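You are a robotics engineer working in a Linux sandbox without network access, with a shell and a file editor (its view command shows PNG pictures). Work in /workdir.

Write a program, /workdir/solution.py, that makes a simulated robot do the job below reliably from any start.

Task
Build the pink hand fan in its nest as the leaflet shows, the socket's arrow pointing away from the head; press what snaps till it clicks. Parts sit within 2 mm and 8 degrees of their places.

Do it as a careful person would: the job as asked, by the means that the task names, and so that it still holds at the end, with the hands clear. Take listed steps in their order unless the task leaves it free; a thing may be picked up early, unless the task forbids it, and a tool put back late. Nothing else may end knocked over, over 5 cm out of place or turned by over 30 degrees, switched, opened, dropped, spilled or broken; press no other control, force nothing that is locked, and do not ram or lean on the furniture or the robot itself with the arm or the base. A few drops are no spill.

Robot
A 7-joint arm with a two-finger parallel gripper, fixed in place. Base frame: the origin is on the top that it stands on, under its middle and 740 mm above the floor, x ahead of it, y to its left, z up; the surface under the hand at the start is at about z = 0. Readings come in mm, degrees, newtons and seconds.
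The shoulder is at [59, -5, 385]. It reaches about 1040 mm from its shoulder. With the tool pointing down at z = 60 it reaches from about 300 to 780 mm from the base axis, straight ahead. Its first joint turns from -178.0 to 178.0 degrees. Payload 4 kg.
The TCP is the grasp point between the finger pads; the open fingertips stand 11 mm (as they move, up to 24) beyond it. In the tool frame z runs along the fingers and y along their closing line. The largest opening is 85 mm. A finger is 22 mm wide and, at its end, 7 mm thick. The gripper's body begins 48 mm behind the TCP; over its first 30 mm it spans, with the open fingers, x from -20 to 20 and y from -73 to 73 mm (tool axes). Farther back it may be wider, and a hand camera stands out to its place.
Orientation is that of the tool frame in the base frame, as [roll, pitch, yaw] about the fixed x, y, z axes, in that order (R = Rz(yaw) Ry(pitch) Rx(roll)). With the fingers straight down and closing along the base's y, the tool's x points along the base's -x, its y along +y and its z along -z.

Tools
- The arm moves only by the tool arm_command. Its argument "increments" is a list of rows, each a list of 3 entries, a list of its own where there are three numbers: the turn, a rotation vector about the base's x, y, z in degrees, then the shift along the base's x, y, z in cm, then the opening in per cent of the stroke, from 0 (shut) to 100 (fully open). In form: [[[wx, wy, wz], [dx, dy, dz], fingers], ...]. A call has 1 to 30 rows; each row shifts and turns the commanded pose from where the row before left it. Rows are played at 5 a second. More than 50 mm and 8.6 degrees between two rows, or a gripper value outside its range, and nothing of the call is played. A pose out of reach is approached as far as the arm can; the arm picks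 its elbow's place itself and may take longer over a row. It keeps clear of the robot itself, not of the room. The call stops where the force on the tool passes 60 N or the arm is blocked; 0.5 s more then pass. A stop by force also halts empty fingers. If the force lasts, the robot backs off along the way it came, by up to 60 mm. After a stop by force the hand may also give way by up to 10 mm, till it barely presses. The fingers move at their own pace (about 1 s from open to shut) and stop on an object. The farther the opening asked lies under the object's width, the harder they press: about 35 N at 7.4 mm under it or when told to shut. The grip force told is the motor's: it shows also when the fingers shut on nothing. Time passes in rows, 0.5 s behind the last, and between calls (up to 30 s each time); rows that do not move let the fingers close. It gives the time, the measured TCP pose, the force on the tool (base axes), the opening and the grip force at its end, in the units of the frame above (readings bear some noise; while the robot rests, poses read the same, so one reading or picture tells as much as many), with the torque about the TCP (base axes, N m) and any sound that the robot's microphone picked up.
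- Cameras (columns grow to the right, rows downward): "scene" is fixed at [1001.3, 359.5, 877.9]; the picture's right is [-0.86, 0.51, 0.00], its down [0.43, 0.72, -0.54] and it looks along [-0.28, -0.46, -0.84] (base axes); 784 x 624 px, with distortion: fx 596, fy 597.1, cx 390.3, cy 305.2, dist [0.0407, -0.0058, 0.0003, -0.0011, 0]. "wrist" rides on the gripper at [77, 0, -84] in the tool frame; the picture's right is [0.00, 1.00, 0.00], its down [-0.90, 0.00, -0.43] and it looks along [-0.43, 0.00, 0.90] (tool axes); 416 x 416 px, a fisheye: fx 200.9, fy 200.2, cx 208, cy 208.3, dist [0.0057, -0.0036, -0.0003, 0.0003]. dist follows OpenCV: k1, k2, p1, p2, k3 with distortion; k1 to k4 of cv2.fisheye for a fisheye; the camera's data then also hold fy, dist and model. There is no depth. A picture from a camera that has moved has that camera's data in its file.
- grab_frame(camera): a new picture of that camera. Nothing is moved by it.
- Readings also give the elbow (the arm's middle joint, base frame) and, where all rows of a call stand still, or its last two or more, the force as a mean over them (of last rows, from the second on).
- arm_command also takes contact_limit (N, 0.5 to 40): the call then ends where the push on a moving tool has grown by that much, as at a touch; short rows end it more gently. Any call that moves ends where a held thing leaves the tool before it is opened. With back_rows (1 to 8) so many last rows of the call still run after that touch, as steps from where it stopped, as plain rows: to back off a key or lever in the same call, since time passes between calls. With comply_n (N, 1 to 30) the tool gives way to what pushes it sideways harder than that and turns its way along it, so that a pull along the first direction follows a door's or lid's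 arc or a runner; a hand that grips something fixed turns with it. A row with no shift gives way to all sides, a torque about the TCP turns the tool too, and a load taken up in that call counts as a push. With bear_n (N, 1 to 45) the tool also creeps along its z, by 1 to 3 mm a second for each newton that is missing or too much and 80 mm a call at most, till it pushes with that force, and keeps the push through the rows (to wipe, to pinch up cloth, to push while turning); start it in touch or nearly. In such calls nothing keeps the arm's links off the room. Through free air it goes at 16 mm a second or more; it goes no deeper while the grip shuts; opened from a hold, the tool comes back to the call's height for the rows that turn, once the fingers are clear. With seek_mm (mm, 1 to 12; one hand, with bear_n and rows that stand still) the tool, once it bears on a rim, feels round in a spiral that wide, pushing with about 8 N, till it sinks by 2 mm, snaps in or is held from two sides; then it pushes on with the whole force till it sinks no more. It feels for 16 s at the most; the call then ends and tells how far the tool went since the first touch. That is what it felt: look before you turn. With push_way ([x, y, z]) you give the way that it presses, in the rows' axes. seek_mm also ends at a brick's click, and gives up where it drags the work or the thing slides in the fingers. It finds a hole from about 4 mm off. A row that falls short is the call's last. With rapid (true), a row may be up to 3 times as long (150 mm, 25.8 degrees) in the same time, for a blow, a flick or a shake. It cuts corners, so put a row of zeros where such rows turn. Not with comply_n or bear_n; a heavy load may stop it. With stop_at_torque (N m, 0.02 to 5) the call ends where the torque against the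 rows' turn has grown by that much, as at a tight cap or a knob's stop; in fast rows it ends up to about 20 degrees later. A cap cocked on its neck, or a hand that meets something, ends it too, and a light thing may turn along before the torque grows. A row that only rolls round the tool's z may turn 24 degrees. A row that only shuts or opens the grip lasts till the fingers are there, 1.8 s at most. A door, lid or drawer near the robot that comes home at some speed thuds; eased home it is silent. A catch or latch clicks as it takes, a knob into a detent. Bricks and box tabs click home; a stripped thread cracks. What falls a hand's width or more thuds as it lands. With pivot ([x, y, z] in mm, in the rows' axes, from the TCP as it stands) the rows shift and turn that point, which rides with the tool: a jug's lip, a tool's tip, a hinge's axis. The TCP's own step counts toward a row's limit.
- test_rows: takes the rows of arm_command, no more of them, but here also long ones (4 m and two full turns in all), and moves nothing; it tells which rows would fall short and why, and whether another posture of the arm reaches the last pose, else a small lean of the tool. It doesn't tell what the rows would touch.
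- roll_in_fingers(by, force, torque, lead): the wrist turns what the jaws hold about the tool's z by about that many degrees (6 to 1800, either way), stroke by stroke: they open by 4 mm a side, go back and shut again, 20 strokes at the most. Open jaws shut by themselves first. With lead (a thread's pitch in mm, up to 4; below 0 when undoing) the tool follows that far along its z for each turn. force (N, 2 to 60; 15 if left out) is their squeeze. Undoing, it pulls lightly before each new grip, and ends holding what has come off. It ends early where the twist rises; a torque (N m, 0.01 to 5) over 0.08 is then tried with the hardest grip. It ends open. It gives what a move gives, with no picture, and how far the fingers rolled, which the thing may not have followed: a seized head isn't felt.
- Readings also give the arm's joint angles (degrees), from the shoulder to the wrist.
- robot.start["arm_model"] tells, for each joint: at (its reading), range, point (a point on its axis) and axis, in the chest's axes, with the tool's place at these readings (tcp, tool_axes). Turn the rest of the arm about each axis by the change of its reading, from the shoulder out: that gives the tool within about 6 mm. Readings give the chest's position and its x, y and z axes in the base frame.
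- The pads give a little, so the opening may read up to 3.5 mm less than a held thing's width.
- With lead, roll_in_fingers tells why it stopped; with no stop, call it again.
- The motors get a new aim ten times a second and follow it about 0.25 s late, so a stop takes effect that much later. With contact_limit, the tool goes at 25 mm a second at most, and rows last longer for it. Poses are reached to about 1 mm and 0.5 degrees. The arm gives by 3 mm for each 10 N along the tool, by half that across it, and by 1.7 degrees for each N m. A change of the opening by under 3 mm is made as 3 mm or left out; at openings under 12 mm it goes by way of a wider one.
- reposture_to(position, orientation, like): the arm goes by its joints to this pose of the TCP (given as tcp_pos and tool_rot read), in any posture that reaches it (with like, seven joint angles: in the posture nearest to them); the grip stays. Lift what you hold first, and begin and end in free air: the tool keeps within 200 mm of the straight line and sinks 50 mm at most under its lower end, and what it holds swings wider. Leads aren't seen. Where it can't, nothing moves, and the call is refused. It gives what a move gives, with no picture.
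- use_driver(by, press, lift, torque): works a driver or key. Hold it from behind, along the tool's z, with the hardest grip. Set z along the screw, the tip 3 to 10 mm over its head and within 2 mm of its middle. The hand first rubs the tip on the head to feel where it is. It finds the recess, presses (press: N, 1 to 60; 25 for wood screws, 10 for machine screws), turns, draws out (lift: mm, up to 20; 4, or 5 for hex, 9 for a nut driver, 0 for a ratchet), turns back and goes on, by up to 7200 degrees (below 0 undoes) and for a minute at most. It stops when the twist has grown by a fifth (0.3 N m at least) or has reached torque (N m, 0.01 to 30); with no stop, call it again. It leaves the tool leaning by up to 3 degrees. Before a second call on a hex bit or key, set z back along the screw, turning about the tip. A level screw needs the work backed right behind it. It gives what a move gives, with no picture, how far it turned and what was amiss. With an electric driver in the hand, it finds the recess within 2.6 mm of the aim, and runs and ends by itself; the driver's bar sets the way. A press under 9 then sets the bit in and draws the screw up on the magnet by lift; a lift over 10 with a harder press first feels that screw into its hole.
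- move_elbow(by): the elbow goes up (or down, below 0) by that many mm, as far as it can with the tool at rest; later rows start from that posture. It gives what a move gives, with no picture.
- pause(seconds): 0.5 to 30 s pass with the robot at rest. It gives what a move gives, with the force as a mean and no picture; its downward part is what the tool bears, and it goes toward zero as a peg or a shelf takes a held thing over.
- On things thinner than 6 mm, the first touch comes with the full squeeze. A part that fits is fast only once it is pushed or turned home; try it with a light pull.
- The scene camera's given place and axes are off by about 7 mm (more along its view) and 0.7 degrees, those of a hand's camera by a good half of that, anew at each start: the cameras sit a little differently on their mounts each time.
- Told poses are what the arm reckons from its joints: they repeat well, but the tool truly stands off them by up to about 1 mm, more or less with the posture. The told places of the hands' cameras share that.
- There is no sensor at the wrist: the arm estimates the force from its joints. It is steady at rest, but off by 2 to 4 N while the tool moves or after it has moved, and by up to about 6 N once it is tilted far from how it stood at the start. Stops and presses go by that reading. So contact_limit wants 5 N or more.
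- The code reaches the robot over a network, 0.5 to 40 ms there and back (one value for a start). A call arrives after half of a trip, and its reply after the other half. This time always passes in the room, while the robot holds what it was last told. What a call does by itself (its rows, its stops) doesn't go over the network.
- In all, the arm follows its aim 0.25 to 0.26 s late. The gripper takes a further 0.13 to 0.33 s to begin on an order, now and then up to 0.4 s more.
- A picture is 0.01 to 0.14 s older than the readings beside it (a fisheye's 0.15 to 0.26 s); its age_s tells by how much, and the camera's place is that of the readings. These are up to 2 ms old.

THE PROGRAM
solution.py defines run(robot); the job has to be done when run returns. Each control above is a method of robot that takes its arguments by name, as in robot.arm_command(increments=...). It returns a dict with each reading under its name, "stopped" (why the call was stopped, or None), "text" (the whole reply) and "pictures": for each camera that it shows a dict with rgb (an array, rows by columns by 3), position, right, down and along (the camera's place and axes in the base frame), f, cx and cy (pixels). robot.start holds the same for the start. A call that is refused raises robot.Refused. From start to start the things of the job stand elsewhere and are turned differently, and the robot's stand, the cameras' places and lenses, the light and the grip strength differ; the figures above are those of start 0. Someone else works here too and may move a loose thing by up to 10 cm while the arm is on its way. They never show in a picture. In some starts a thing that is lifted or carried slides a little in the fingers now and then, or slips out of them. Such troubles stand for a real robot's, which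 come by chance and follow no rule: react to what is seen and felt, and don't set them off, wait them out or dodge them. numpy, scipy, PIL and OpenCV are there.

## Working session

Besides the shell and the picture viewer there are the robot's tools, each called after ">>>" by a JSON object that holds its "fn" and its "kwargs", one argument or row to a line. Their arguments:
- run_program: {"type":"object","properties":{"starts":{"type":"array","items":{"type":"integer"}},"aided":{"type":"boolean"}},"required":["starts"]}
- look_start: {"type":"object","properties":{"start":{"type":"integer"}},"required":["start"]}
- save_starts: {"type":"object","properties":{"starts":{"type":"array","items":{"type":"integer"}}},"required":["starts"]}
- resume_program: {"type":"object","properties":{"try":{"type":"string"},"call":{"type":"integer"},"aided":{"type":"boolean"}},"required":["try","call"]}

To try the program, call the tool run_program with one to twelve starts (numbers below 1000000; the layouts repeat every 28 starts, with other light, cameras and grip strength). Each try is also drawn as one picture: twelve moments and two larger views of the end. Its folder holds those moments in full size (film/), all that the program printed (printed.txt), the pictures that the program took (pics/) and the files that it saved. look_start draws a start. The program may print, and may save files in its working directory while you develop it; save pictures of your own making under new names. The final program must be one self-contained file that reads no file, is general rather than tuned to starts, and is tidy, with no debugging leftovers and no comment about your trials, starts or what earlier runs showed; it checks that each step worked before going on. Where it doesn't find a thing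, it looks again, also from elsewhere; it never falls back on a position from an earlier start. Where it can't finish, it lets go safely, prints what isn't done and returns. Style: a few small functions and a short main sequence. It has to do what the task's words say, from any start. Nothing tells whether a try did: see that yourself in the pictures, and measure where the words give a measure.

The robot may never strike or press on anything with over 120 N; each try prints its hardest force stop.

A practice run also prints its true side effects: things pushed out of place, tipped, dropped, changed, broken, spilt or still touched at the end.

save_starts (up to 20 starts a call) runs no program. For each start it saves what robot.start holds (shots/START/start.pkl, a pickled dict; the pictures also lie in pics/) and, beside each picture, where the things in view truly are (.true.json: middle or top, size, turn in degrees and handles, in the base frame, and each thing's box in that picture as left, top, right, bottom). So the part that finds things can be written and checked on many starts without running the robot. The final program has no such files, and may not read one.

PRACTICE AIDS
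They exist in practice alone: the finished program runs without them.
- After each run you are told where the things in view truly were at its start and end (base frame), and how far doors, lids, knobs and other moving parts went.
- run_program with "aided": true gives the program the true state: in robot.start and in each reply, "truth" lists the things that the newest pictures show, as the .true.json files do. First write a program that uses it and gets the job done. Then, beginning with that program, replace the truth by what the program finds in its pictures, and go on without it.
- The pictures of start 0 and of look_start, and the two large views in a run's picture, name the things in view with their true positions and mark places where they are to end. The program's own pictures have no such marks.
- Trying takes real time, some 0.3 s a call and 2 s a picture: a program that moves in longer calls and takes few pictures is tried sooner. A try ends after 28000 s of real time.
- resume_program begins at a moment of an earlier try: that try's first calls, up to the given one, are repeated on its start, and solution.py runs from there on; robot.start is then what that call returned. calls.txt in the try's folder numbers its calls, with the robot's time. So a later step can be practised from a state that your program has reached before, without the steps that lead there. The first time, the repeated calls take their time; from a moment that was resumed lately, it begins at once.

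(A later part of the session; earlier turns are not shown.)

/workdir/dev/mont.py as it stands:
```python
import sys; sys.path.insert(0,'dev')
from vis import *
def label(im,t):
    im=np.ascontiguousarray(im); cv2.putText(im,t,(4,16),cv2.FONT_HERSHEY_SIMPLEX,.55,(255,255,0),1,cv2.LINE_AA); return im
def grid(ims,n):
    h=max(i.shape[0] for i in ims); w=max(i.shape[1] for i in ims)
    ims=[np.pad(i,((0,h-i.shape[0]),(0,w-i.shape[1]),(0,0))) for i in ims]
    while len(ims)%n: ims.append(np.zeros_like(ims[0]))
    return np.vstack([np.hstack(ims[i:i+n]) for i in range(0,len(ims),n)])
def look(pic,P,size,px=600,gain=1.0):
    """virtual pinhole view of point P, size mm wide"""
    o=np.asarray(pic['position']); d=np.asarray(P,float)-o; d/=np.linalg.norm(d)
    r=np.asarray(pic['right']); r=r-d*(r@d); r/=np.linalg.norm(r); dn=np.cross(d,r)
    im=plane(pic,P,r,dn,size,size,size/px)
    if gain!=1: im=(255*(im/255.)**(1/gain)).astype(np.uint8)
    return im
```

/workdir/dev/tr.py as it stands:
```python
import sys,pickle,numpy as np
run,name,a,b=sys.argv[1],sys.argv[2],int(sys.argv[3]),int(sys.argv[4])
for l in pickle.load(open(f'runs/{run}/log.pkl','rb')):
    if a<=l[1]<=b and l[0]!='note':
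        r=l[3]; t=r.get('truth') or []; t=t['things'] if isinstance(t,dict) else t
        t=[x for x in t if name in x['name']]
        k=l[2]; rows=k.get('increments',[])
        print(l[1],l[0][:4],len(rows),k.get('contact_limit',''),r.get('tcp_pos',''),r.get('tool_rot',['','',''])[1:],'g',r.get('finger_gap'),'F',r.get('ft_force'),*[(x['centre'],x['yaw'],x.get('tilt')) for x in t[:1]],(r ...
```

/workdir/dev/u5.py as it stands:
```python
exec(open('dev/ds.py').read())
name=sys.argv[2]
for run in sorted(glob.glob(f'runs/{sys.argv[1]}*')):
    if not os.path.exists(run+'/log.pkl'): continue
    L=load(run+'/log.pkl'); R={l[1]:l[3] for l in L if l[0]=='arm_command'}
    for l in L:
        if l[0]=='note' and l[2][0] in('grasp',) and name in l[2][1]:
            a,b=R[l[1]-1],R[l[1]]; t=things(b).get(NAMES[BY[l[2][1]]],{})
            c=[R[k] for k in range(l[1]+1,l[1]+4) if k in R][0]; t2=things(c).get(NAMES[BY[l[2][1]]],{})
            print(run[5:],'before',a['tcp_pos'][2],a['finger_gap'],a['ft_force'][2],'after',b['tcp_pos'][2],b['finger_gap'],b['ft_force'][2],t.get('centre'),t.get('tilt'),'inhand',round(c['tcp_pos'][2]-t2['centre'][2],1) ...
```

>>> {"fn": "run_program", "kwargs": {
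  "starts": [17,18,19,20,21,22,23,24,25,26,27],
  "aided": true
}}

```text
start 17: the program ran to its end; ended at 452 s after 240 calls; force stops 0; side effects: none; picture: runs/030_start17/film.png
truly, at the start (base frame, mm): ribbed handle shell middle [722.0, -367.0, 11.0], turned 88.0 degrees; charging socket block middle [718.0, -477.0, 14.0], turned 88.0 degrees; fan battery cell middle [578.0, -142.0, 9.0], turned 69.0 degrees; switch board middle [656.0, -319.0, 10.0], turned 88.0 degrees; head housing middle [762.0, 102.0, 31.0], turned 98.0 degrees; small motor middle [763.0, 198.0, 19.0], turned 98.0 degrees; front grille middle [635.0, 71.0, 8.0], turned 98.0 degrees; cell clip middle [653.0, -389.0, 11.0], turned 88.0 degrees; button cap middle [650.0, -459.0, 10.0], turned 88.0 degrees; loose impeller middle [700.0, 176.0, 12.0], turned 98.0 degrees; display cap middle [699.0, 82.0, 8.0], turned 98.0 degrees; front ring middle [619.0, 159.0, 9.0], turned 98.0 degrees; handle cover middle [588.0, -386.0, 13.0], turned 88.0 degrees; boxed wrist strap middle [384.0, 196.0, 14.0], turned 90.0 degrees; hand fan leaflet middle [386.0, -88.0, 133.0], turned 87.0 degrees; boxed wrist strap middle [386.0, 247.0, 14.0], turned 89.0 degrees
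truly, at the end (base frame, mm): ribbed handle shell middle [715.0, -163.0, 32.0], turned 90.0 degrees; charging socket block middle [715.0, -217.0, 37.0], turned 90.0 degrees; fan battery cell middle [715.0, -177.0, 36.0], turned 90.0 degrees; switch board middle [715.0, -129.0, 40.0], turned 90.0 degrees; head housing middle [715.0, -77.0, 35.0], turned 89.0 degrees; small motor middle [642.0, -148.0, 8.0], turned 38.0 degrees; front grille middle [635.0, 71.0, 8.0], turned 98.0 degrees; cell clip middle [715.0, -177.0, 40.0], turned 91.0 degrees; button cap middle [715.0, -129.0, 47.0], turned 91.0 degrees; loose impeller middle [700.0, 176.0, 12.0], turned 98.0 degrees; display cap middle [699.0, 82.0, 8.0], turned 98.0 degrees; front ring middle [619.0, 159.0, 9.0], turned 98.0 degrees; handle cover middle [571.0, -440.0, 13.0], turned 87.0 degrees; handle parts tray middle [656.0, -389.0, 7.0], turned 88.0 degrees; hand fan leaflet middle [386.0, -88.0, 133.0], turned 87.0 degrees
Trying again, as the switch board could not be gripped.
Trying again, as the switch board could not be gripped.
Trying again, as the switch board could not be gripped.
Trying again, as the switch board could not be gripped.
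Trying again, as the switch board could not be gripped.
Trying again, as the switch board could not be gripped.
Trying again, as the switch board could not be gripped.
Trying again, as the motor was lost on its way.
Not done, as the motor was not found. Still to fit: motor, impeller, front grille, display cap, front ring, handle cover

start 18: the program ran to its end; ended at 461 s after 232 calls; force stops 0; side effects: none; picture: runs/030_start18/film.png
truly, at the start (base frame, mm): ribbed handle shell middle [699.0, -370.0, 11.0], turned 92.0 degrees; charging socket block middle [703.0, -480.0, 14.0], turned 92.0 degrees; fan battery cell middle [568.0, -101.0, 9.0], turned 102.0 degrees; switch board middle [630.0, -327.0, 10.0], turned 92.0 degrees; head housing middle [703.0, 95.0, 31.0], turned 60.0 degrees; small motor middle [763.0, 170.0, 19.0], turned 60.0 degrees; front grille middle [584.0, 149.0, 8.0], turned 60.0 degrees; cell clip middle [632.0, -397.0, 11.0], turned 92.0 degrees; button cap middle [634.0, -467.0, 10.0], turned 92.0 degrees; loose impeller middle [700.0, 191.0, 12.0], turned 60.0 degrees; display cap middle [642.0, 118.0, 8.0], turned 60.0 degrees; front ring middle [626.0, 228.0, 9.0], turned 60.0 degrees; handle cover middle [567.0, -399.0, 13.0], turned 92.0 degrees; hand fan leaflet middle [363.0, -93.0, 133.0], turned 95.0 degrees; handle parts tray middle [635.0, -397.0, 7.0], turned 92.0 degrees; head parts tray middle [663.0, 156.0, 7.0], turned 60.0 degrees
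truly, at the end (base frame, mm): ribbed handle shell middle [665.0, -163.0, 32.0], turned 90.0 degrees; head housing middle [665.0, -76.0, 35.0], turned 90.0 degrees; front grille middle [665.0, -66.0, 62.0], turned 92.0 degrees; button cap middle [664.0, -129.0, 47.0], turned 90.0 degrees; loose impeller middle [665.0, -66.0, 49.0], turned 90.0 degrees; display cap middle [665.0, -66.0, 65.0], turned 90.0 degrees; front ring middle [665.0, -66.0, 63.0], turned 90.0 degrees; handle cover middle [665.0, -163.0, 42.0], turned 90.0 degrees; handle parts tray middle [635.0, -397.0, 7.0], turned 92.0 degrees; hand fan leaflet middle [363.0, -93.0, 133.0], turned 95.0 degrees; head parts tray middle [663.0, 156.0, 7.0], turned 60.0 degrees
The fan is built.

start 19: the program ran to its end; ended at 422 s after 217 calls; force stops 0; side effects: none; picture: runs/030_start19/film.png
truly, at the start (base frame, mm): ribbed handle shell middle [702.0, -218.0, 11.0], turned 89.0 degrees; charging socket block middle [699.0, -328.0, 14.0], turned 89.0 degrees; fan battery cell middle [547.0, 69.0, 9.0], turned 100.0 degrees; switch board middle [635.0, -171.0, 10.0], turned 89.0 degrees; head housing middle [720.0, 276.0, 31.0], turned 118.0 degrees; small motor middle [689.0, 366.0, 19.0], turned 118.0 degrees; front grille middle [612.0, 203.0, 8.0], turned 118.0 degrees; cell clip middle [633.0, -241.0, 11.0], turned 89.0 degrees; button cap middle [631.0, -311.0, 10.0], turned 89.0 degrees; loose impeller middle [638.0, 324.0, 12.0], turned 118.0 degrees; display cap middle [668.0, 236.0, 8.0], turned 118.0 degrees; front ring middle [567.0, 282.0, 9.0], turned 118.0 degrees; handle cover middle [568.0, -240.0, 13.0], turned 89.0 degrees; boxed wrist strap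 middle [334.0, 346.0, 14.0], turned 90.0 degrees; boxed wrist strap middle [336.0, 397.0, 14.0], turned 89.0 degrees; head parts tray middle [648.0, 274.0, 7.0], turned 118.0 degrees
truly, at the end (base frame, mm): ribbed handle shell middle [666.0, -13.0, 32.0], turned 90.0 degrees; head housing middle [665.0, 74.0, 35.0], turned 90.0 degrees; front grille middle [664.0, 82.0, 62.0], turned 90.0 degrees; button cap middle [665.0, 21.0, 47.0], turned 91.0 degrees; loose impeller middle [664.0, 83.0, 49.0], turned 90.0 degrees; display cap middle [664.0, 82.0, 65.0], turned 91.0 degrees; front ring middle [665.0, 83.0, 63.0], turned 90.0 degrees; handle cover middle [666.0, -13.0, 42.0], turned 90.0 degrees; handle parts tray middle [636.0, -241.0, 7.0], turned 89.0 degrees; hand fan leaflet middle [367.0, -92.0, 133.0], turned 95.0 degrees; head parts tray middle [648.0, 274.0, 7.0], turned 118.0 degrees
The fan is built.

start 20: the program ran to its end; ended at 436 s after 220 calls; force stops 0; side effects: none; picture: runs/030_start20/film.png
truly, at the start (base frame, mm): ribbed handle shell middle [701.0, -218.0, 11.0], turned 87.0 degrees; charging socket block middle [696.0, -328.0, 14.0], turned 87.0 degrees; fan battery cell middle [541.0, 41.0, 9.0], turned 94.0 degrees; switch board middle [636.0, -169.0, 10.0], turned 87.0 degrees; head housing middle [757.0, 236.0, 31.0], turned 63.0 degrees; small motor middle [813.0, 314.0, 19.0], turned 63.0 degrees; front grille middle [635.0, 284.0, 8.0], turned 63.0 degrees; cell clip middle [632.0, -239.0, 11.0], turned 87.0 degrees; button cap middle [629.0, -309.0, 10.0], turned 87.0 degrees; loose impeller middle [749.0, 332.0, 12.0], turned 63.0 degrees; display cap middle [694.0, 256.0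, 8.0], turned 63.0 degrees; front ring middle [673.0, 366.0, 9.0], turned 63.0 degrees; handle cover middle [567.0, -236.0, 13.0], turned 87.0 degrees; boxed wrist strap middle [334.0, 346.0, 14.0], turned 90.0 degrees; boxed wrist strap middle [263.0, 346.0, 14.0], turned 90.0 degrees; boxed wrist strap middle [336.0, 397.0, 14.0], turned 89.0 degrees
truly, at the end (base frame, mm): ribbed handle shell middle [665.0, -13.0, 32.0], turned 90.0 degrees; head housing middle [665.0, 74.0, 35.0], turned 89.0 degrees; front grille middle [665.0, 84.0, 62.0], turned 89.0 degrees; button cap middle [665.0, 21.0, 47.0], turned 91.0 degrees; loose impeller middle [665.0, 84.0, 49.0], turned 88.0 degrees; display cap middle [665.0, 84.0, 65.0], turned 88.0 degrees; front ring middle [665.0, 84.0, 63.0], turned 89.0 degrees; handle cover middle [665.0, -13.0, 42.0], turned 90.0 degrees; handle parts tray middle [635.0, -240.0, 7.0], turned 87.0 degrees; hand fan leaflet middle [337.0, -45.0, 133.0], turned 91.0 degrees; head parts tray middle [714.0, 295.0, 7.0], turned 63.0 degrees
The fan is built.

start 21: the program ran to its end; ended at 401 s after 206 calls; force stops 0; side effects: none; picture: runs/030_start21/film.png
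truly, at the start (base frame, mm): ribbed handle shell middle [683.0, -271.0, 11.0], turned 91.0 degrees; charging socket block middle [685.0, -381.0, 14.0], turned 91.0 degrees; fan battery cell middle [560.0, -12.0, 9.0], turned 72.0 degrees; switch board middle [614.0, -228.0, 10.0], turned 91.0 degrees; head housing middle [676.0, 192.0, 31.0], turned 99.0 degrees; small motor middle [676.0, 288.0, 19.0], turned 99.0 degrees; front grille middle [550.0, 160.0, 8.0], turned 99.0 degrees; cell clip middle [616.0, -298.0, 11.0], turned 91.0 degrees; button cap middle [617.0, -368.0, 10.0], turned 91.0 degrees; loose impeller middle [614.0, 265.0, 12.0], turned 99.0 degrees; display cap middle [613.0, 172.0, 8.0], turned 99.0 degrees; front ring middle [533.0, 249.0, 9.0], turned 99.0 degrees; handle cover middle [551.0, -299.0, 13.0], turned 91.0 degrees; hand fan leaflet middle [368.0, -164.0, 133.0], turned 85.0 degrees; handle parts tray middle [619.0, -297.0, 7.0], turned 91.0 degrees
truly, at the end (base frame, mm): ribbed handle shell middle [665.0, -63.0, 32.0], turned 90.0 degrees; head housing middle [665.0, 24.0, 35.0], turned 90.0 degrees; front grille middle [665.0, 33.0, 62.0], turned 90.0 degrees; button cap middle [666.0, -29.0, 47.0], turned 90.0 degrees; loose impeller middle [665.0, 34.0, 49.0], turned 91.0 degrees; display cap middle [665.0, 33.0, 65.0], turned 89.0 degrees; front ring middle [665.0, 33.0, 63.0], turned 90.0 degrees; handle cover middle [665.0, -63.0, 42.0], turned 90.0 degrees; handle parts tray middle [619.0, -297.0, 7.0], turned 91.0 degrees; hand fan leaflet middle [368.0, -164.0, 133.0], turned 85.0 degrees; head parts tray middle [607.0, 215.0, 7.0], turned 99.0 degrees
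The fan is built.

start 22: the program ran to its end; ended at 358 s after 195 calls; force stops 0; side effects: none; picture: runs/030_start22/film.png
truly, at the start (base frame, mm): ribbed handle shell middle [628.0, -324.0, 11.0], turned 85.0 degrees; charging socket block middle [618.0, -433.0, 14.0], turned 85.0 degrees; fan battery cell middle [517.0, -23.0, 9.0], turned 79.0 degrees; switch board middle [564.0, -273.0, 10.0], turned 85.0 degrees; head housing middle [663.0, 156.0, 31.0], turned 63.0 degrees; small motor middle [719.0, 234.0, 19.0], turned 63.0 degrees; front grille middle [541.0, 204.0, 8.0], turned 63.0 degrees; cell clip middle [558.0, -342.0, 11.0], turned 85.0 degrees; button cap middle [551.0, -412.0, 10.0], turned 85.0 degrees; loose impeller middle [655.0, 252.0, 12.0], turned 63.0 degrees; display cap middle [600.0, 176.0, 8.0], turned 63.0 degrees; front ring middle [579.0, 286.0, 9.0], turned 63.0 degrees; handle cover middle [493.0, -336.0, 13.0], turned 85.0 degrees; head parts tray middle [619.0, 215.0, 7.0], turned 63.0 degrees; hand fan leaflet middle [288.0, -92.0, 133.0], turned 93.0 degrees; boxed wrist strap middle [284.0, 246.0, 14.0], turned 90.0 degrees
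truly, at the end (base frame, mm): ribbed handle shell middle [616.0, -113.0, 32.0], turned 90.0 degrees; head housing middle [615.0, -27.0, 35.0], turned 90.0 degrees; front grille middle [616.0, -17.0, 62.0], turned 90.0 degrees; button cap middle [616.0, -79.0, 47.0], turned 91.0 degrees; loose impeller middle [615.0, -17.0, 49.0], turned 90.0 degrees; display cap middle [616.0, -17.0, 65.0], turned 90.0 degrees; front ring middle [615.0, -17.0, 63.0], turned 90.0 degrees; handle cover middle [616.0, -113.0, 42.0], turned 90.0 degrees; handle parts tray middle [561.0, -343.0, 7.0], turned 85.0 degrees; hand fan leaflet middle [288.0, -92.0, 133.0], turned 93.0 degrees; head parts tray middle [620.0, 215.0, 7.0], turned 63.0 degrees
The fan is built.

start 23: the program ran to its end; ended at 428 s after 219 calls; force stops 0; side effects: none; picture: runs/030_start23/film.png
truly, at the start (base frame, mm): ribbed handle shell middle [685.0, -216.0, 11.0], turned 87.0 degrees; charging socket block middle [679.0, -326.0, 14.0], turned 87.0 degrees; fan battery cell middle [522.0, 30.0, 9.0], turned 93.0 degrees; switch board middle [619.0, -168.0, 10.0], turned 87.0 degrees; head housing middle [761.0, 255.0, 31.0], turned 83.0 degrees; small motor middle [788.0, 347.0, 19.0], turned 83.0 degrees; front grille middle [630.0, 260.0, 8.0], turned 83.0 degrees; cell clip middle [616.0, -238.0, 11.0], turned 87.0 degrees; button cap middle [612.0, -308.0, 10.0], turned 87.0 degrees; loose impeller middle [722.0, 343.0, 12.0], turned 83.0 degrees; display cap middle [695.0, 253.0, 8.0], turned 83.0 degrees; front ring middle [639.0, 349.0, 9.0], turned 83.0 degrees; handle cover middle [551.0, -234.0, 13.0], turned 87.0 degrees; boxed wrist strap middle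 [334.0, 346.0, 14.0], turned 90.0 degrees; boxed wrist strap middle [336.0, 397.0, 14.0], turned 89.0 degrees; boxed wrist strap middle [336.0, 449.0, 14.0], turned 88.0 degrees
truly, at the end (base frame, mm): ribbed handle shell middle [665.0, -13.0, 32.0], turned 90.0 degrees; head housing middle [665.0, 74.0, 35.0], turned 89.0 degrees; front grille middle [666.0, 83.0, 62.0], turned 89.0 degrees; button cap middle [664.0, 21.0, 47.0], turned 90.0 degrees; loose impeller middle [665.0, 84.0, 49.0], turned 88.0 degrees; display cap middle [666.0, 83.0, 65.0], turned 89.0 degrees; front ring middle [665.0, 83.0, 63.0], turned 89.0 degrees; handle cover middle [665.0, -13.0, 42.0], turned 90.0 degrees; handle parts tray middle [619.0, -238.0, 7.0], turned 87.0 degrees; hand fan leaflet middle [373.0, 83.0, 133.0], turned 87.0 degrees; head parts tray middle [701.0, 296.0, 7.0], turned 83.0 degrees
The fan is built.

start 24: the program ran to its end; ended at 432 s after 228 calls; force stops 0; side effects: none; picture: runs/030_start24/film.png
truly, at the start (base frame, mm): ribbed handle shell middle [679.0, -269.0, 11.0], turned 89.0 degrees; charging socket block middle [678.0, -379.0, 14.0], turned 89.0 degrees; fan battery cell middle [467.0, -100.0, 9.0], turned 89.0 degrees; switch board middle [612.0, -224.0, 10.0], turned 89.0 degrees; head housing middle [712.0, 227.0, 31.0], turned 90.0 degrees; small motor middle [727.0, 321.0, 19.0], turned 90.0 degrees; front grille middle [582.0, 215.0, 8.0], turned 90.0 degrees; cell clip middle [611.0, -294.0, 11.0], turned 89.0 degrees; button cap middle [610.0, -364.0, 10.0], turned 89.0 degrees; loose impeller middle [662.0, 309.0, 12.0], turned 90.0 degrees; display cap middle [647.0, 217.0, 8.0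], turned 90.0 degrees; front ring middle [579.0, 305.0, 9.0], turned 90.0 degrees; handle cover middle [546.0, -293.0, 13.0], turned 89.0 degrees; hand fan leaflet middle [303.0, -99.0, 133.0], turned 98.0 degrees; handle parts tray middle [614.0, -294.0, 7.0], turned 89.0 degrees; head parts tray middle [647.0, 260.0, 7.0], turned 90.0 degrees
truly, at the end (base frame, mm): ribbed handle shell middle [615.0, -63.0, 32.0], turned 90.0 degrees; head housing middle [615.0, 24.0, 35.0], turned 89.0 degrees; front grille middle [616.0, 33.0, 62.0], turned 90.0 degrees; button cap middle [616.0, -29.0, 47.0], turned 90.0 degrees; loose impeller middle [615.0, 34.0, 49.0], turned 91.0 degrees; display cap middle [616.0, 33.0, 65.0], turned 90.0 degrees; front ring middle [615.0, 33.0, 63.0], turned 89.0 degrees; handle cover middle [615.0, -63.0, 42.0], turned 90.0 degrees; handle parts tray middle [614.0, -294.0, 7.0], turned 89.0 degrees; hand fan leaflet middle [303.0, -99.0, 133.0], turned 98.0 degrees; head parts tray middle [647.0, 260.0, 7.0], turned 90.0 degrees
The fan is built.

start 25: the program ran to its end; ended at 165 s after 87 calls; force stops 0; side effects: none; picture: runs/030_start25/film.png
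truly, at the start (base frame, mm): ribbed handle shell middle [676.0, -368.0, 11.0], turned 87.0 degrees; charging socket block middle [671.0, -478.0, 14.0], turned 87.0 degrees; fan battery cell middle [512.0, -193.0, 12.0], turned 90.0 degrees; switch board middle [611.0, -319.0, 10.0], turned 87.0 degrees; head housing middle [628.0, 111.0, 31.0], turned 85.0 degrees; small motor middle [650.0, 203.0, 19.0], turned 85.0 degrees; front grille middle [497.0, 109.0, 8.0], turned 85.0 degrees; cell clip middle [607.0, -389.0, 11.0], turned 87.0 degrees; button cap middle [604.0, -459.0, 10.0], turned 87.0 degrees; loose impeller middle [584.0, 196.0, 12.0], turned 85.0 degrees; display cap middle [562.0, 106.0, 8.0], turned 85.0 degrees; front ring middle [502.0, 199.0, 9.0], turned 85.0 degrees; handle cover middle [542.0, -386.0, 13.0], turned 87.0 degrees; hand fan leaflet middle [308.0, -206.0, 133.0], turned 83.0 degrees; handle parts tray middle [610.0, -389.0, 7.0], turned 87.0 degrees; head parts tray middle [566.0, 148.0, 7.0], turned 85.0 degrees
truly, at the end (base frame, mm): ribbed handle shell middle [615.0, -163.0, 32.0], turned 90.0 degrees; charging socket block middle [615.0, -216.0, 37.0], turned 90.0 degrees; fan battery cell middle [615.0, -176.0, 36.0], turned 90.0 degrees; switch board middle [611.0, -319.0, 10.0], turned 87.0 degrees; head housing middle [628.0, 111.0, 31.0], turned 85.0 degrees; small motor middle [650.0, 203.0, 19.0], turned 85.0 degrees; front grille middle [497.0, 109.0, 8.0], turned 85.0 degrees; cell clip middle [607.0, -389.0, 11.0], turned 87.0 degrees; button cap middle [604.0, -459.0, 10.0], turned 87.0 degrees; loose impeller middle [584.0, 196.0, 12.0], turned 85.0 degrees; display cap middle [562.0, 106.0, 8.0],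 turned 85.0 degrees; front ring middle [502.0, 199.0, 9.0], turned 85.0 degrees; handle cover middle [542.0, -386.0, 13.0], turned 87.0 degrees; handle parts tray middle [610.0, -389.0, 7.0], turned 87.0 degrees; hand fan leaflet middle [308.0, -206.0, 133.0], turned 83.0 degrees; head parts tray middle [566.0, 148.0, 7.0], turned 85.0 degrees
Trying again, as the battery cell was lost on its way.
Not done, as the battery cell was not found. Still to fit: battery cell, cell clip, switch board, button cap, head housing, motor, impeller, front grille, display cap, front ring, handle cover

start 26: the program ran to its end; ended at 445 s after 235 calls; force stops 0; side effects: none; picture: runs/030_start26/film.png
truly, at the start (base frame, mm): ribbed handle shell middle [680.0, -323.0, 11.0], turned 90.0 degrees; charging socket block middle [680.0, -433.0, 14.0], turned 90.0 degrees; fan battery cell middle [516.0, -154.0, 9.0], turned 99.0 degrees; switch board middle [612.0, -278.0, 10.0], turned 90.0 degrees; head housing middle [758.0, 152.0, 31.0], turned 100.0 degrees; small motor middle [756.0, 248.0, 19.0], turned 100.0 degrees; front grille middle [632.0, 116.0, 8.0], turned 100.0 degrees; cell clip middle [612.0, -348.0, 11.0], turned 90.0 degrees; button cap middle [612.0, -418.0, 10.0], turned 90.0 degrees; loose impeller middle [694.0, 223.0, 12.0], turned 100.0 degrees; display cap middle [696.0, 130.0, 8.0], turned 100.0 degrees; front ring middle [613.0, 204.0, 9.0], turned 100.0 degrees; handle cover middle [547.0, -348.0, 13.0], turned 90.0 degrees; hand fan leaflet middle [358.0, -151.0, 133.0], turned 83.0 degrees; handle parts tray middle [615.0, -348.0, 7.0], turned 90.0 degrees
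truly, at the end (base frame, mm): ribbed handle shell middle [665.0, -113.0, 32.0], turned 90.0 degrees; head housing middle [665.0, -27.0, 35.0], turned 90.0 degrees; front grille middle [666.0, -18.0, 62.0], turned 91.0 degrees; button cap middle [665.0, -79.0, 47.0], turned 90.0 degrees; loose impeller middle [665.0, -17.0, 49.0], turned 90.0 degrees; display cap middle [666.0, -18.0, 66.0], turned 89.0 degrees; front ring middle [665.0, -17.0, 63.0], turned 90.0 degrees; handle cover middle [665.0, -113.0, 42.0], turned 90.0 degrees; handle parts tray middle [615.0, -348.0, 7.0], turned 90.0 degrees; hand fan leaflet middle [358.0, -151.0, 133.0], turned 83.0 degrees; head parts tray middle [688.0, 172.0, 7.0], turned 100.0 degrees
Trying again, as the battery cell could not be gripped.
The fan is built.

start 27: the program ran to its end; ended at 366 s after 194 calls; force stops 0; side effects: none; picture: runs/030_start27/film.png
truly, at the start (base frame, mm): ribbed handle shell middle [615.0, -319.0, 11.0], turned 88.0 degrees; charging socket block middle [612.0, -429.0, 14.0], turned 88.0 degrees; fan battery cell middle [512.0, -143.0, 12.0], turned 90.0 degrees; switch board middle [549.0, -272.0, 10.0], turned 88.0 degrees; head housing middle [711.0, 205.0, 31.0], turned 113.0 degrees; small motor middle [688.0, 298.0, 19.0], turned 113.0 degrees; front grille middle [596.0, 143.0, 8.0], turned 113.0 degrees; cell clip middle [546.0, -342.0, 11.0], turned 88.0 degrees; button cap middle [544.0, -412.0, 10.0], turned 88.0 degrees; loose impeller middle [633.0, 261.0, 12.0], turned 113.0 degrees; display cap middle [655.0, 170.0, 8.0], turned 113.0 degrees; front ring middle [558.0, 225.0, 9.0], turned 113.0 degrees; handle cover middle [482.0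, -340.0, 13.0], turned 88.0 degrees; handle parts tray middle [549.0, -342.0, 7.0], turned 88.0 degrees; hand fan leaflet middle [315.0, -32.0, 133.0], turned 90.0 degrees
truly, at the end (base frame, mm): ribbed handle shell middle [615.0, -113.0, 32.0], turned 90.0 degrees; head housing middle [615.0, -26.0, 35.0], turned 90.0 degrees; front grille middle [615.0, -17.0, 62.0], turned 90.0 degrees; button cap middle [615.0, -79.0, 47.0], turned 90.0 degrees; loose impeller middle [615.0, -17.0, 49.0], turned 90.0 degrees; display cap middle [615.0, -17.0, 65.0], turned 90.0 degrees; front ring middle [615.0, -17.0, 63.0], turned 90.0 degrees; handle cover middle [615.0, -113.0, 42.0], turned 90.0 degrees; handle parts tray middle [549.0, -342.0, 7.0], turned 88.0 degrees; hand fan leaflet middle [315.0, -32.0, 133.0], turned 90.0 degrees; head parts tray middle [638.0, 209.0, 7.0], turned 113.0 degrees
The fan is built.
```

```bash
cd /workdir; python dev/summ.py 030 10; python dev/hid.py 030 2.3 6 | grep -v '^$' | grep -v " 0$"
```

```text
== runs/030_start17 grasps 26 cpu 20 Trying again, as the switch board could not be gripped.
Trying again, 
   91 grasp switch board [-0.06 -0.24 2.50] 3.90 [-0.40 0.70 3.90]
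   91 odd grasp switch board [-0.06 -0.24 2.50] 3.90
   97 grasp switch board [0.49 -0.48 2.70] 3.90 [-2.10 0.20 4.00]
   97 odd grasp switch board [0.49 -0.48 2.70] 3.90
   103 grasp switch board [0.65 -0.55 2.60] 3.90 [-2.30 -0.10 3.10]
   103 odd grasp switch board [0.65 -0.55 2.60] 3.90
   109 grasp switch board [1.01 -1.01 2.40] 3.90 [-3.10 -1.00 2.40]
   109 odd grasp switch board [1.01 -1.01 2.40] 3.90
   115 grasp switch board [1.63 -0.58 2.50] 3.90 [0.90 0.40 2.30]
   115 odd grasp switch board [1.63 -0.58 2.50] 3.90
== runs/030_start18 grasps 16 cpu 25 The fan is built.
   114 fit button cap 0.55 [580.0 -132.6 0.00 91.48]
   227 touch handle cover [0.18 -0.57 7.00]
   228 odd sought handle cover [0.28 -1.77 1.20]
== runs/030_start19 grasps 14 cpu 32 The fan is built.
   107 touch head housing [0.06 -0.93 7.40]
   108 STOP stopped in row 3: it sank and bears again, or is held from two sides; the commanded pose is now the measured one
   108 odd sought head housing [0.06 -0.23 -0.30]
   198 fit handle cover 0.00 [603.4 -213.4 0.00 24.00]
   212 touch handle cover [0.65 -0.06 8.30]
   213 STOP stopped in row 3: it sank and bears again, or is held from two sides; the commanded pose is now the measured one
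   213 odd sought handle cover [1.55 -0.15 1.30]
== runs/030_start20 grasps 15 cpu 26 The fan is built.
   107 touch head housing [-0.53 -0.51 6.90]
   108 odd sought head housing [-0.73 -1.01 0.00]
== runs/030_start21 grasps 14 cpu 26 The fan is built.
   202 touch handle cover [-0.86 -1.09 6.10]
   203 STOP stopped in row 3: it sank and bears again, or is held from two sides; the commanded pose is now the measured one
   203 odd sought handle cover [0.55 -0.30 0.00]
== runs/030_start22 grasps 13 cpu 25 The fan is built.

== runs/030_start23 grasps 15 cpu 25 The fan is built.
   82 touch switch board [-0.40 0.17 3.80]
   83 odd sought switch board [-0.49 1.67 -0.30]
   206 pressed front ring 1.11
== runs/030_start24 grasps 15 cpu 28 The fan is built.
   49 fit socket block 0.41 [703.5 -62.25 0.00 -89.64]
   51 fit socket block 0.00 [691.6 -411.9 0.00 90.00]
== runs/030_start25 grasps 4 cpu 15 Trying again, as the battery cell was lost on its way.
Not done, as th
   68 STOP stopped in row 8: the held thing left the tool; the commanded pose is now the measured one
   70 fit battery cell 0.19 [616.4 -187.9 0.00 89.07]
   72 fit battery cell 0.00 None
   86 fit battery cell 0.20 [616.2 -186.8 0.00 89.06]
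== runs/030_start26 grasps 17 cpu 27 Trying again, as the battery cell could not be gripped.
The fan is bui
   66 odd grasp battery cell [0.32 -0.23 -0.12] 0.00
   69 fit battery cell 0.00 [519.0 -119.2 0.00 90.00]
   71 fit battery cell 0.00 [518.5 -120.8 0.00 90.00]
== runs/030_start27 grasps 13 cpu 25 The fan is built.

== runs/030_start17 5
   92 [switch board:grasp] switch board [-3.  0.  0.] tilt 0>0
   101 [switch board:fit] handle cover [-13. -41.   0.] tilt 0>0
   102 [switch board:fit] handle cover [ -4. -13.   0.] tilt 0>0
   110 [switch board:grasp] switch board [-4.  1.  0.] tilt 0>0
   178 [head housing:carried] head housing [ 1.  1. -2.] tilt 6>0
== runs/030_start18 1
   161 [motor:touch] small motor [-1.  0. -5.] tilt 1>0
== runs/030_start19 2
   138 [motor:touch] small motor [ 0. -1. -5.] tilt 1>0
   197 [front ring:pressed] handle cover [66.  2.  0.] tilt 0>0
== runs/030_start20 1
   138 [motor:touch] small motor [ 0.  0. -5.] tilt 1>0
== runs/030_start21 1
   136 [motor:touch] small motor [ 0.  0. -5.] tilt 0>0
== runs/030_start22 1
   125 [motor:touch] small motor [ 0.  0. -5.] tilt 0>0
== runs/030_start23 4
   85 [switch board:touch] fan battery cell [1. 0. 0.] tilt 8>14
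   137 [motor:touch] small motor [-1.  0. -5.] tilt 1>0
   215 [handle cover:carried] fan battery cell [1. 0. 0.] tilt 16>25
   216 [handle cover:touch] fan battery cell [-1.  0.  0.] tilt 25>19
== runs/030_start24 3
   94 [cell clip:touch] fan battery cell [-2.  1.  0.] tilt 12>5
   104 [switch board:carried] fan battery cell [2. 0. 0.] tilt 5>11
   158 [motor:touch] small motor [ 0.  0. -5.] tilt 1>0
== runs/030_start26 3
   64 [battery cell:fit] fan battery cell [ 1. 60.  0.] tilt 11>28
   65 [battery cell:fit] fan battery cell [-2. 26.  0.] tilt 28>20
   165 [motor:touch] small motor [ 0.  0. -4.] tilt 0>0
== runs/030_start27 1
   124 [motor:touch] small motor [ 0.  0. -4.] tilt 1>0
```

```bash
cd /workdir; grep -n "board\|motor\|free" runs/030_start17/log.txt | cut -d: -f2 | head -50
```

```text
  39 free place [69.99 88.01 0.00] 40.36
  86 candidate switch board 0.77 [654.4 -319.0 4.00 89.10]
  88 fit switch board 0.65 [654.8 -319.2 4.00 87.17]
  91 grasp switch board [-0.06 -0.24 2.50] 3.90 [-0.40 0.70 3.90]
  91 odd grasp switch board [-0.06 -0.24 2.50] 3.90
  94 fit switch board 0.64 [652.1 -318.8 4.00 88.98]
  97 grasp switch board [0.49 -0.48 2.70] 3.90 [-2.10 0.20 4.00]
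  97 odd grasp switch board [0.49 -0.48 2.70] 3.90
 100 fit switch board 0.68 [652.0 -319.0 4.00 87.78]
 103 grasp switch board [0.65 -0.55 2.60] 3.90 [-2.30 -0.10 3.10]
 103 odd grasp switch board [0.65 -0.55 2.60] 3.90
 106 fit switch board 0.65 [651.4 -319.0 4.00 88.41]
 109 grasp switch board [1.01 -1.01 2.40] 3.90 [-3.10 -1.00 2.40]
 109 odd grasp switch board [1.01 -1.01 2.40] 3.90
 112 fit switch board 0.69 [648.2 -317.9 4.00 88.73]
 115 grasp switch board [1.63 -0.58 2.50] 3.90 [0.90 0.40 2.30]
 115 odd grasp switch board [1.63 -0.58 2.50] 3.90
 118 fit switch board 0.70 [648.9 -317.3 4.00 88.99]
 121 grasp switch board [0.86 -0.50 2.50] 3.90 [-2.20 -0.90 3.90]
 121 odd grasp switch board [0.86 -0.50 2.50] 3.90
 124 fit switch board 0.66 [647.8 -317.5 4.00 89.24]
 127 grasp switch board [1.08 -0.84 2.80] 3.90 [-1.20 -1.90 3.00]
 127 odd grasp switch board [1.08 -0.84 2.80] 3.90
 130 fit switch board 0.65 [646.6 -317.6 4.00 89.12]
 133 grasp switch board [0.27 0.08 0.00] 12.10 [-0.50 -0.70 0.60]
 135 carried switch board None 12.10
 136 touch switch board [0.28 -0.42 -0.50]
 141 pressed switch board -0.07
 146 free place [29.99 84.00 0.00] 35.97
 195 candidate motor 0.93 [761.9 197.3 4.00 0.00]
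 195 candidate motor 0.60 [653.2 -320.9 0.00 0.00]
 197 fit motor 0.92 [762.1 196.8 4.00 97.12]
 199 free place [33.99 86.00 0.00] 38.00
 202 grasp motor [-0.16 -0.28 -0.04] 16.00 [-1.80 0.20 1.00]
 204 carried motor None 16.00
 209 fit motor 0.92 [627.5 -129.8 0.00 97.12]
 212 grasp motor [0.22 -0.09 -0.25] 15.60 [-2.50 0.00 2.00]
 213 carried motor stopped in row 5
 215 fit motor 0.30 [640.9 -144.5 0.00 97.12]
 215 candidate motor 0.93 [761.9 197.3 4.00 0.00]
 215 candidate motor 0.60 [653.2 -320.9 0.00 0.00]
 217 fit motor 0.00 [726.9 182.3 0.00 0.00]
 219 fit motor 0.00 None
 225 candidate motor 0.41 [749.6 -16.06 0.00 0.00]
 227 fit motor 0.22 [751.5 -28.68 0.00 97.12]
 233 candidate motor 0.55 [640.6 -143.5 0.00 0.00]
 233 candidate motor 0.40 [675.8 -16.98 0.00 0.00]
 233 candidate motor 0.37 [475.9 -300.4 0.00 0.00]
 233 candidate motor 0.31 [629.8 149.3 4.00 0.00]
 233 candidate motor 0.29 [674.9 -245.3 0.00 0.00]
```

```bash
cd /workdir; python dev/tr.py 030_start17 board 88 97; python dev/tr.py 030_start17 board 130 134;  python dev/tr.py 030_start17 motor 209 215; python dev/tr.py 030_start25 battery 64 70; ls runs/030_start17/pics | tr '\n' ' ' | head -c 900
```

```text
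88 grab 0   ['', ''] g None F None ([656.0, -319.0, 10.0], 88.0, 0)  
89 arm_ 4  [655.0, -319.5, 45.3] [0.0, 87.2] g 24.6 F [-1.7, -1.4, -0.1] ([656.0, -319.0, 10.0], 88.0, 0)  
90 arm_ 4 8 [654.1, -319.1, 31.6] [-0.1, 87.2] g 24.6 F [-0.6, -0.9, 2.2] ([656.0, -319.0, 10.0], 88.0, 0)  
91 arm_ 2  [654.7, -319.4, 34.8] [0.0, 87.2] g 3.9 F [-0.4, 0.7, 3.9] ([656.0, -319.0, 10.0], 87.0, 0)  
92 arm_ 3  [654.6, -318.1, 89.9] [0.0, 87.2] g 24.2 F [-0.9, 0.3, 0.8] ([653.0, -319.0, 10.0], 88.0, 0)  
93 arm_ 5  [654.3, -319.2, 90.0] [0.0, 87.2] g 85.0 F [-1.3, -0.6, 1.1] ([653.0, -319.0, 10.0], 88.0, 0)  
94 grab 0   ['', ''] g None F None ([653.0, -319.0, 10.0], 88.0, 0)  
95 arm_ 4  [652.0, -318.7, 44.7] [0.0, 89.0] g 24.6 F [-0.7, -0.4, 3.2] ([653.0, -319.0, 10.0], 88.0, 0)  
96 arm_ 4 8 [652.1, -318.7, 31.7] [0.0, 89.0] g 24.6 F [-2.3, -0.3, 1.8] ([653.0, -319.0, 10.0], 88.0, 0)  
97 arm_ 2  [652.6, -319.3, 35.0] [0.0, 89.0] g 3.9 F [-2.1, 0.2, 4.0] ([654.0, -319.0, 10.0], 88.0, 0)  
130 grab 0   ['', ''] g None F None ([648.0, -318.0, 10.0], 89.0, 0)  
131 arm_ 4  [646.8, -317.5, 45.3] [0.3, 89.3] g 24.2 F [-1.5, -0.9, 1.3] ([648.0, -318.0, 10.0], 89.0, 0)  
132 arm_ 4 8 [646.9, -317.5, 32.3] [0.3, 89.3] g 24.2 F [-0.6, -0.4, 1.4] ([648.0, -318.0, 10.0], 89.0, 0)  
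133 arm_ 2  [646.9, -317.5, 32.3] [0.0, 89.3] g 12.1 F [-0.5, -0.7, 0.6] ([648.0, -318.0, 10.0], 89.0, 0)  
134 arm_ 4  [646.9, -317.4, 83.0] [0.0, 89.3] g 12.1 F [-2.2, -0.7, 0.2] ([648.0, -317.0, 60.0], 89.0, 0)  
209 grab 0   ['', ''] g None F None ([628.0, -130.0, 15.0], 84.0, 0)  
210 arm_ 4  [627.6, -129.1, 59.1] [0.2, 96.8] g 28.1 F [-3.2, -0.4, -0.7] ([628.0, -130.0, 15.0], 84.0, 0)  
211 arm_ 5 8 [627.6, -129.8, 41.2] [0.1, 96.8] g 28.1 F [-2.2, -0.2, 1.3] ([628.0, -130.0, 15.0], 84.0, 0)  
212 arm_ 2  [627.7, -129.9, 41.5] [0.2, 97.3] g 15.6 F [-2.5, 0.0, 2.0] ([628.0, -130.0, 15.0], 84.0, 0)  
213 arm_ 5  [627.3, -130.2, 111.0] [0.2, 97.3] g 0.0 F [-2.9, -1.3, 0.7] ([642.0, -148.0, 8.0], 38.0, 90) stopped in row 5: the held thing left th 
214 arm_ 7  [636.7, -206.6, 89.7] [0.1, 97.3] g 84.6 F [-1.9, -0.6, -1.0] ([642.0, -148.0, 8.0], 38.0, 90)  
215 grab 0   ['', ''] g None F None ([642.0, -148.0, 8.0], 38.0, 90)  
64 arm_ 4  [513.4, -192.7, 51.8] [0.0, 89.5] g 29.7 F [-1.0, -2.3, -0.4] ([512.0, -193.0, 12.0], 90.0, 11)  
65 arm_ 5 8 [512.2, -192.9, 33.4] [0.0, 89.5] g 29.7 F [-0.7, -2.0, -0.2] ([512.0, -193.0, 12.0], 90.0, 11)  
66 arm_ 2  [511.9, -193.0, 33.7] [-0.1, 89.6] g 18.0 F [-1.5, -2.2, 0.6] ([512.0, -193.0, 12.0], 90.0, 12)  
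67 arm_ 4  [512.3, -192.7, 83.5] [0.0, 89.5] g 18.0 F [-0.4, -2.3, -2.9] ([512.0, -193.0, 62.0], 90.0, 12)  
68 arm_ 8  [615.5, -176.0, 83.3] [-0.1, 90.0] g 0.0 F [-0.6, -0.7, -1.7] ([615.0, -176.0, 36.0], 90.0, 11) stopped in row 8: the held thing left th 
69 arm_ 7  [615.7, -221.3, 90.1] [0.0, 90.0] g 85.1 F [-0.1, -1.4, 0.3] ([615.0, -176.0, 36.0], 90.0, 11)  
70 grab 0   ['', ''] g None F None ([615.0, -176.0, 36.0], 90.0, 11)  
000_scene.json 000_scene.png 000_wrist.json 000_wrist.png 006_wrist.json 006_wrist.png 009_wrist.json 009_wrist.png 011_wrist.json 011_wrist.png 014_wrist.json 014_wrist.png 016_wrist.json 016_wrist.png 019_wrist.json 019_wrist.png 021_wrist.json 021_wrist.png 024_wrist.json 024_wrist.png 027_wrist.json 027_wrist.png 044_wrist.json 044_wrist.png 047_wrist.json 047_wrist.png 049_wrist.json 049_wrist.png 062_wrist.json 062_wrist.png 080_wrist.json 080_wrist.png 097_wrist.json 097_wrist.png 110_wrist.json 110_wrist.png 117_wrist.json 117_wrist.png 124_wrist.json 124_wrist.png 130_wrist.json 130_wrist.png 137_wrist.json 137_wrist.png 144_wrist.json 144_wrist.png 151_wrist.json 151_wrist.png 158_wrist.json 158_wrist.png 174_wrist.json 174_wrist.png 176_wrist.json 176_wrist.png 187_wrist.json 187_wrist.png 199_wrist.json 199_wrist.png 215_wrist.json 215_wrist.png 231_wrist.json 231_wrist.png 2
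```

```bash
cd /workdir; cat dev/off.py | head -60; python dev/u5.py 0 board 2>/dev/null | tail -50
```

```text
import sys,pickle,json,glob,os,time; sys.path.insert(0,'dev')
exec(open('dev/main.py').read()); exec(open('dev/dbg.py').read())
from mont import label,grid as mgrid,save,load
np.set_printoptions(suppress=True,linewidth=200,precision=2)
def oldview(f,mount):
    p=load(f); return View(p,dict(tcp_pos=p['tcp'],tool_rot=p['rot'],finger_gap=p['gap']),mount,np.ones(3))
PAL={'':(0,0,0),'table':(0,90,40),'tray':(0,110,255),'pink':(255,150,170),'navy':(70,0,160),'teal':(0,255,230),'green':(90,255,0),'black':(60,60,60),'grey':(220,220,220),'brass':(255,200,0)}
def paint(names):
    im=np.zeros(names.shape+(3,),np.uint8)
    for k,c in PAL.items(): im[names==k]=c
    return im
def topview(v,c,z,half,step):
    P=grid(c,z,half,step); return np.hstack([v.sample(v.project(P)).clip(0,255).astype(np.uint8),paint(v.colours(P))])[::-1]
019_start2 before 31.7 23.9 0.2 after 31.9 12.0 -0.2 [632.0, -226.0, 10.0] 0 inhand 22.2 12.0 0
019_start3 before 32.4 23.5 2.3 after 32.9 12.0 2.8 [669.0, -274.0, 10.0] 1 inhand 23.1 12.0 1
019_start5 before 32.0 24.4 0.3 after 32.1 12.0 0.4 [615.0, -271.0, 10.0] 0 inhand 22.0 12.0 0
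019_start8 before 31.9 23.9 0.6 after 32.1 12.0 1.0 [614.0, -271.0, 10.0] 0 inhand 22.5 12.0 0
019_start9 before 32.6 24.4 -0.1 after 32.6 12.0 0.0 [573.0, 256.0, 10.0] 0 inhand 22.4 12.0 0
020_start10 before 32.2 24.5 1.4 after 32.4 12.0 1.8 [566.0, -182.0, 10.0] 0 inhand 22.9 12.0 0
020_start2 before 32.4 24.4 -2.3 after 32.7 12.0 -1.5 [632.0, -226.0, 10.0] 0 inhand 22.8 12.0 0
020_start3 before 32.5 24.4 2.0 after 32.4 12.0 2.2 [669.0, -274.0, 10.0] 0 inhand 22.4 12.0 0
020_start4 before 31.9 24.4 -1.4 after 32.0 12.0 -1.3 [667.0, -210.0, 10.0] 0 inhand 21.9 12.0 0
020_start6 before 32.5 24.0 0.4 after 32.4 12.0 0.4 [612.0, -178.0, 10.0] 0 inhand 22.7 12.0 0
020_start7 before 31.7 24.5 -0.9 after 31.9 12.1 -1.3 [618.0, -177.0, 10.0] 0 inhand 21.5 12.1 0
020_start9 before 32.8 24.0 -0.7 after 32.8 12.0 -0.5 [573.0, 256.0, 10.0] 1 inhand 22.8 12.0 1
021_start1 before 31.8 23.9 2.2 after 31.8 12.0 2.2 [571.0, -230.0, 10.0] 0 inhand 22.5 12.0 0
021_start11 before 32.5 23.5 3.1 after 32.3 12.0 3.1 [649.0, -224.0, 10.0] 0 inhand 22.8 12.0 0
021_start12 before 32.3 24.5 -0.1 after 32.3 12.1 -0.1 [675.0, -220.0, 10.0] 0 inhand 22.2 12.1 0
021_start13 before 31.6 23.6 -0.3 after 32.7 12.0 -0.4 [635.0, -177.0, 10.0] 0 inhand 22.9 12.0 0
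021_start15 before 32.3 24.0 1.0 after 32.4 12.0 1.0 [643.0, -269.0, 10.0] 1 inhand 22.8 12.0 1
021_start16 before 32.1 24.0 0.6 after 32.0 12.0 0.8 [613.0, -178.0, 10.0] 0 inhand 21.9 12.0 0
021_start4 before 31.9 24.4 -1.8 after 33.3 12.0 2.3 [667.0, -210.0, 10.0] 0 inhand 23.9 12.0 1
021_start5 before 31.6 24.0 0.1 after 31.9 12.0 -0.1 [615.0, -271.0, 10.0] 1 inhand 21.7 12.0 1
021_start8 before 31.8 23.7 0.4 after 32.3 12.0 0.2 [614.0, -271.0, 10.0] 0 inhand 22.4 12.0 0
026_start1 before 32.1 23.9 -0.6 after 32.4 12.0 -0.1 [572.0, -230.0, 10.0] 0 inhand 22.1 12.0 0
026_start1 before 65.3 20.5 0.1 after 65.8 3.9 4.1 [616.0, -28.0, 40.0] 0 inhand 50.3 20.0 0
026_start14 before 32.2 23.5 0.5 after 32.2 12.0 0.5 [664.0, -280.0, 10.0] 0 inhand 23.1 12.0 0
026_start14 before 64.6 20.4 0.8 after 66.1 4.1 1.5 [715.0, -78.0, 40.0] 0 inhand 50.0 19.9 0
026_start15 before 32.7 24.0 1.0 after 32.8 12.0 1.9 [643.0, -269.0, 10.0] 0 inhand 22.7 12.0 0
026_start15 before 66.0 19.9 1.0 after 68.8 0.0 1.0 [665.0, -79.0, 40.0] 0 inhand 49.7 19.9 0
026_start8 before 32.0 23.9 0.5 after 33.5 12.0 0.8 [614.0, -271.0, 10.0] 0 inhand 23.6 12.0 0
026_start8 before 66.6 19.6 0.9 after 68.6 0.0 3.9 [666.0, -79.0, 40.0] 0 inhand 49.5 20.0 0
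027_start1 before 31.9 23.9 1.4 after 32.9 12.0 1.3 [571.0, -230.0, 10.0] 1 inhand 22.5 12.0 0
027_start14 before 31.8 24.5 1.2 after 31.8 12.0 1.2 [664.0, -280.0, 10.0] 0 inhand 22.5 12.0 0
027_start15 before 32.0 24.0 0.6 after 32.3 12.0 1.0 [643.0, -269.0, 10.0] 0 inhand 22.0 12.0 0
027_start8 before 32.4 23.9 0.3 after 32.3 12.0 0.4 [614.0, -271.0, 10.0] 0 inhand 22.9 12.0 0
030_start17 before 31.6 24.6 2.2 after 34.8 3.9 3.9 [656.0, -319.0, 10.0] 0 inhand 79.9 24.2 0
030_start17 before 31.7 24.6 1.8 after 35.0 3.9 4.0 [654.0, -319.0, 10.0] 0 inhand 80.5 24.2 0
030_start17 before 31.6 24.6 1.5 after 34.9 3.9 3.1 [654.0, -319.0, 10.0] 0 inhand 80.8 24.2 0
030_start17 before 32.4 24.6 -0.1 after 34.7 3.9 2.4 [653.0, -319.0, 10.0] 0 inhand 80.1 24.2 0
030_start17 before 32.7 23.8 0.5 after 34.8 3.9 2.3 [651.0, -318.0, 10.0] 0 inhand 81.3 24.2 0
030_start17 before 32.4 24.2 0.3 after 34.8 3.9 3.9 [651.0, -318.0, 10.0] 0 inhand 79.8 24.2 0
030_start17 before 32.4 24.2 0.0 after 35.1 3.9 3.0 [650.0, -318.0, 10.0] 0 inhand 80.8 24.2 0
030_start17 before 32.3 24.2 1.4 after 32.3 12.1 0.6 [648.0, -318.0, 10.0] 0 inhand 23.0 12.1 0
030_start18 before 32.1 24.0 0.5 after 32.5 12.0 0.1 [629.0, -327.0, 10.0] 0 inhand 22.3 12.0 0
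030_start19 before 32.3 24.3 0.3 after 32.6 12.0 0.5 [635.0, -172.0, 10.0] 1 inhand 22.6 12.0 1
030_start20 before 32.4 23.6 3.7 after 32.4 12.0 3.7 [636.0, -169.0, 10.0] 0 inhand 22.5 12.0 0
030_start21 before 32.8 23.5 1.7 after 32.7 12.0 1.6 [614.0, -228.0, 10.0] 0 inhand 23.2 12.0 0
030_start22 before 32.3 24.0 1.0 after 32.4 12.1 1.2 [564.0, -272.0, 10.0] 0 inhand 22.7 12.1 0
030_start23 before 32.1 23.6 0.0 after 32.3 12.1 -0.1 [619.0, -168.0, 10.0] 1 inhand 22.2 12.1 1
030_start24 before 32.2 24.1 -0.6 after 32.2 11.8 -0.5 [612.0, -224.0, 10.0] 0 inhand 21.7 11.8 0
030_start26 before 32.0 24.5 1.0 after 32.0 11.9 1.1 [611.0, -278.0, 10.0] 0 inhand 22.4 11.9 0
030_start27 before 32.5 24.0 -0.6 after 32.6 12.0 -0.7 [548.0, -272.0, 10.0] 0 inhand 23.1 12.0 0
```

```bash
cd /workdir; grep -n "wrist" runs/030_start17/calls.txt | sed -n 1,20p | cut -c1-100; sed -n 86,90p runs/030_start17/calls.txt | cut -c1-200; cat dev/mont.py; cat dev/ds.py | head -40
```

```text
86 159.6 s arm_command
87 163.6 s arm_command
88 163.6 s grab_frame
89 166.0 s arm_command
90 167.3 s arm_command
import sys; sys.path.insert(0,'dev')
from vis import *
def label(im,t):
    im=np.ascontiguousarray(im); cv2.putText(im,t,(4,16),cv2.FONT_HERSHEY_SIMPLEX,.55,(255,255,0),1,cv2.LINE_AA); return im
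def grid(ims,n):
    h=max(i.shape[0] for i in ims); w=max(i.shape[1] for i in ims)
    ims=[np.pad(i,((0,h-i.shape[0]),(0,w-i.shape[1]),(0,0))) for i in ims]
    while len(ims)%n: ims.append(np.zeros_like(ims[0]))
    return np.vstack([np.hstack(ims[i:i+n]) for i in range(0,len(ims),n)])
def look(pic,P,size,px=600,gain=1.0):
    """virtual pinhole view of point P, size mm wide"""
    o=np.asarray(pic['position']); d=np.asarray(P,float)-o; d/=np.linalg.norm(d)
    r=np.asarray(pic['right']); r=r-d*(r@d); r/=np.linalg.norm(r); dn=np.cross(d,r)
    im=plane(pic,P,r,dn,size,size,size/px)
    if gain!=1: im=(255*(im/255.)**(1/gain)).astype(np.uint8)
    return im
exec(open("dev/slide.py").read().split("\nif __na"+"me__")[0])
def note(*a): pass
def dataset(pattern,tag):
    for run in sorted(glob.glob(f'runs/{pattern}*')):
        if not os.path.exists(run+'/log.pkl'): continue
        P=pics(run); g=view(P[0]).gains
        for o in tagged(P,tag):
            n=[n for n in o['notes'] if n[0]==tag][0]; part=BY[n[1]]; t=things(o).get(NAMES[part])
            tp=None
            if t:
                tp=np.array([*t['centre'],t['yaw']],float)
                if part is HOUSING: tp[:2]+=turned([10,0],tp[3])
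            yield run[5:],o,n,part,tp,(lambda o=o,g=g:view(o,g))
def residuals(v,part,p):
    out=[]
    for k,rows in enumerate(part.edges):
        own,px,ac=measure_edge(v,rows,p,2.5)
        if not len(own): out.append([np.nan]*4); continue
        P=placed(own,p); r=((px-v.project(P))*ac).sum(1)
        i=np.argmin(np.linalg.norm(own[:,None,:2]-rows[None,:,:2],axis=-1),1); n=np.c_[turned(rows[i,2:4],p[3]),0*r]
        g=((v.project(P+n)-v.project(P))*ac).sum(1)
        q=np.round(np.arctan2(rows[i,3],rows[i,2])/(np.pi/2))%4
        out.append([np.median((r/g)[q==j]) if (q==j).any() else np.nan for j in range(4)])
    return out
def overlay(v,part,p,half=22,k=6):
    c=v.project(p[:3]+[0,0,part.height/2]); x0,y0=c-half
    M=np.array([[k,0,-x0*k],[0,k,-y0*k]]); im=cv2.warpAffine(v.rgb.clip(0,255).astype(np.uint8),M,(2*half*k,)*2,flags=cv2.INTER_CUBIC)
    for rows in part.edges:
        for q in v.project(edge_points(v,rows,p)[0]): cv2.circle(im,tuple(np.int32((q-[x0,y0])*k)),1,(255,255,0),-1)
    return im
```

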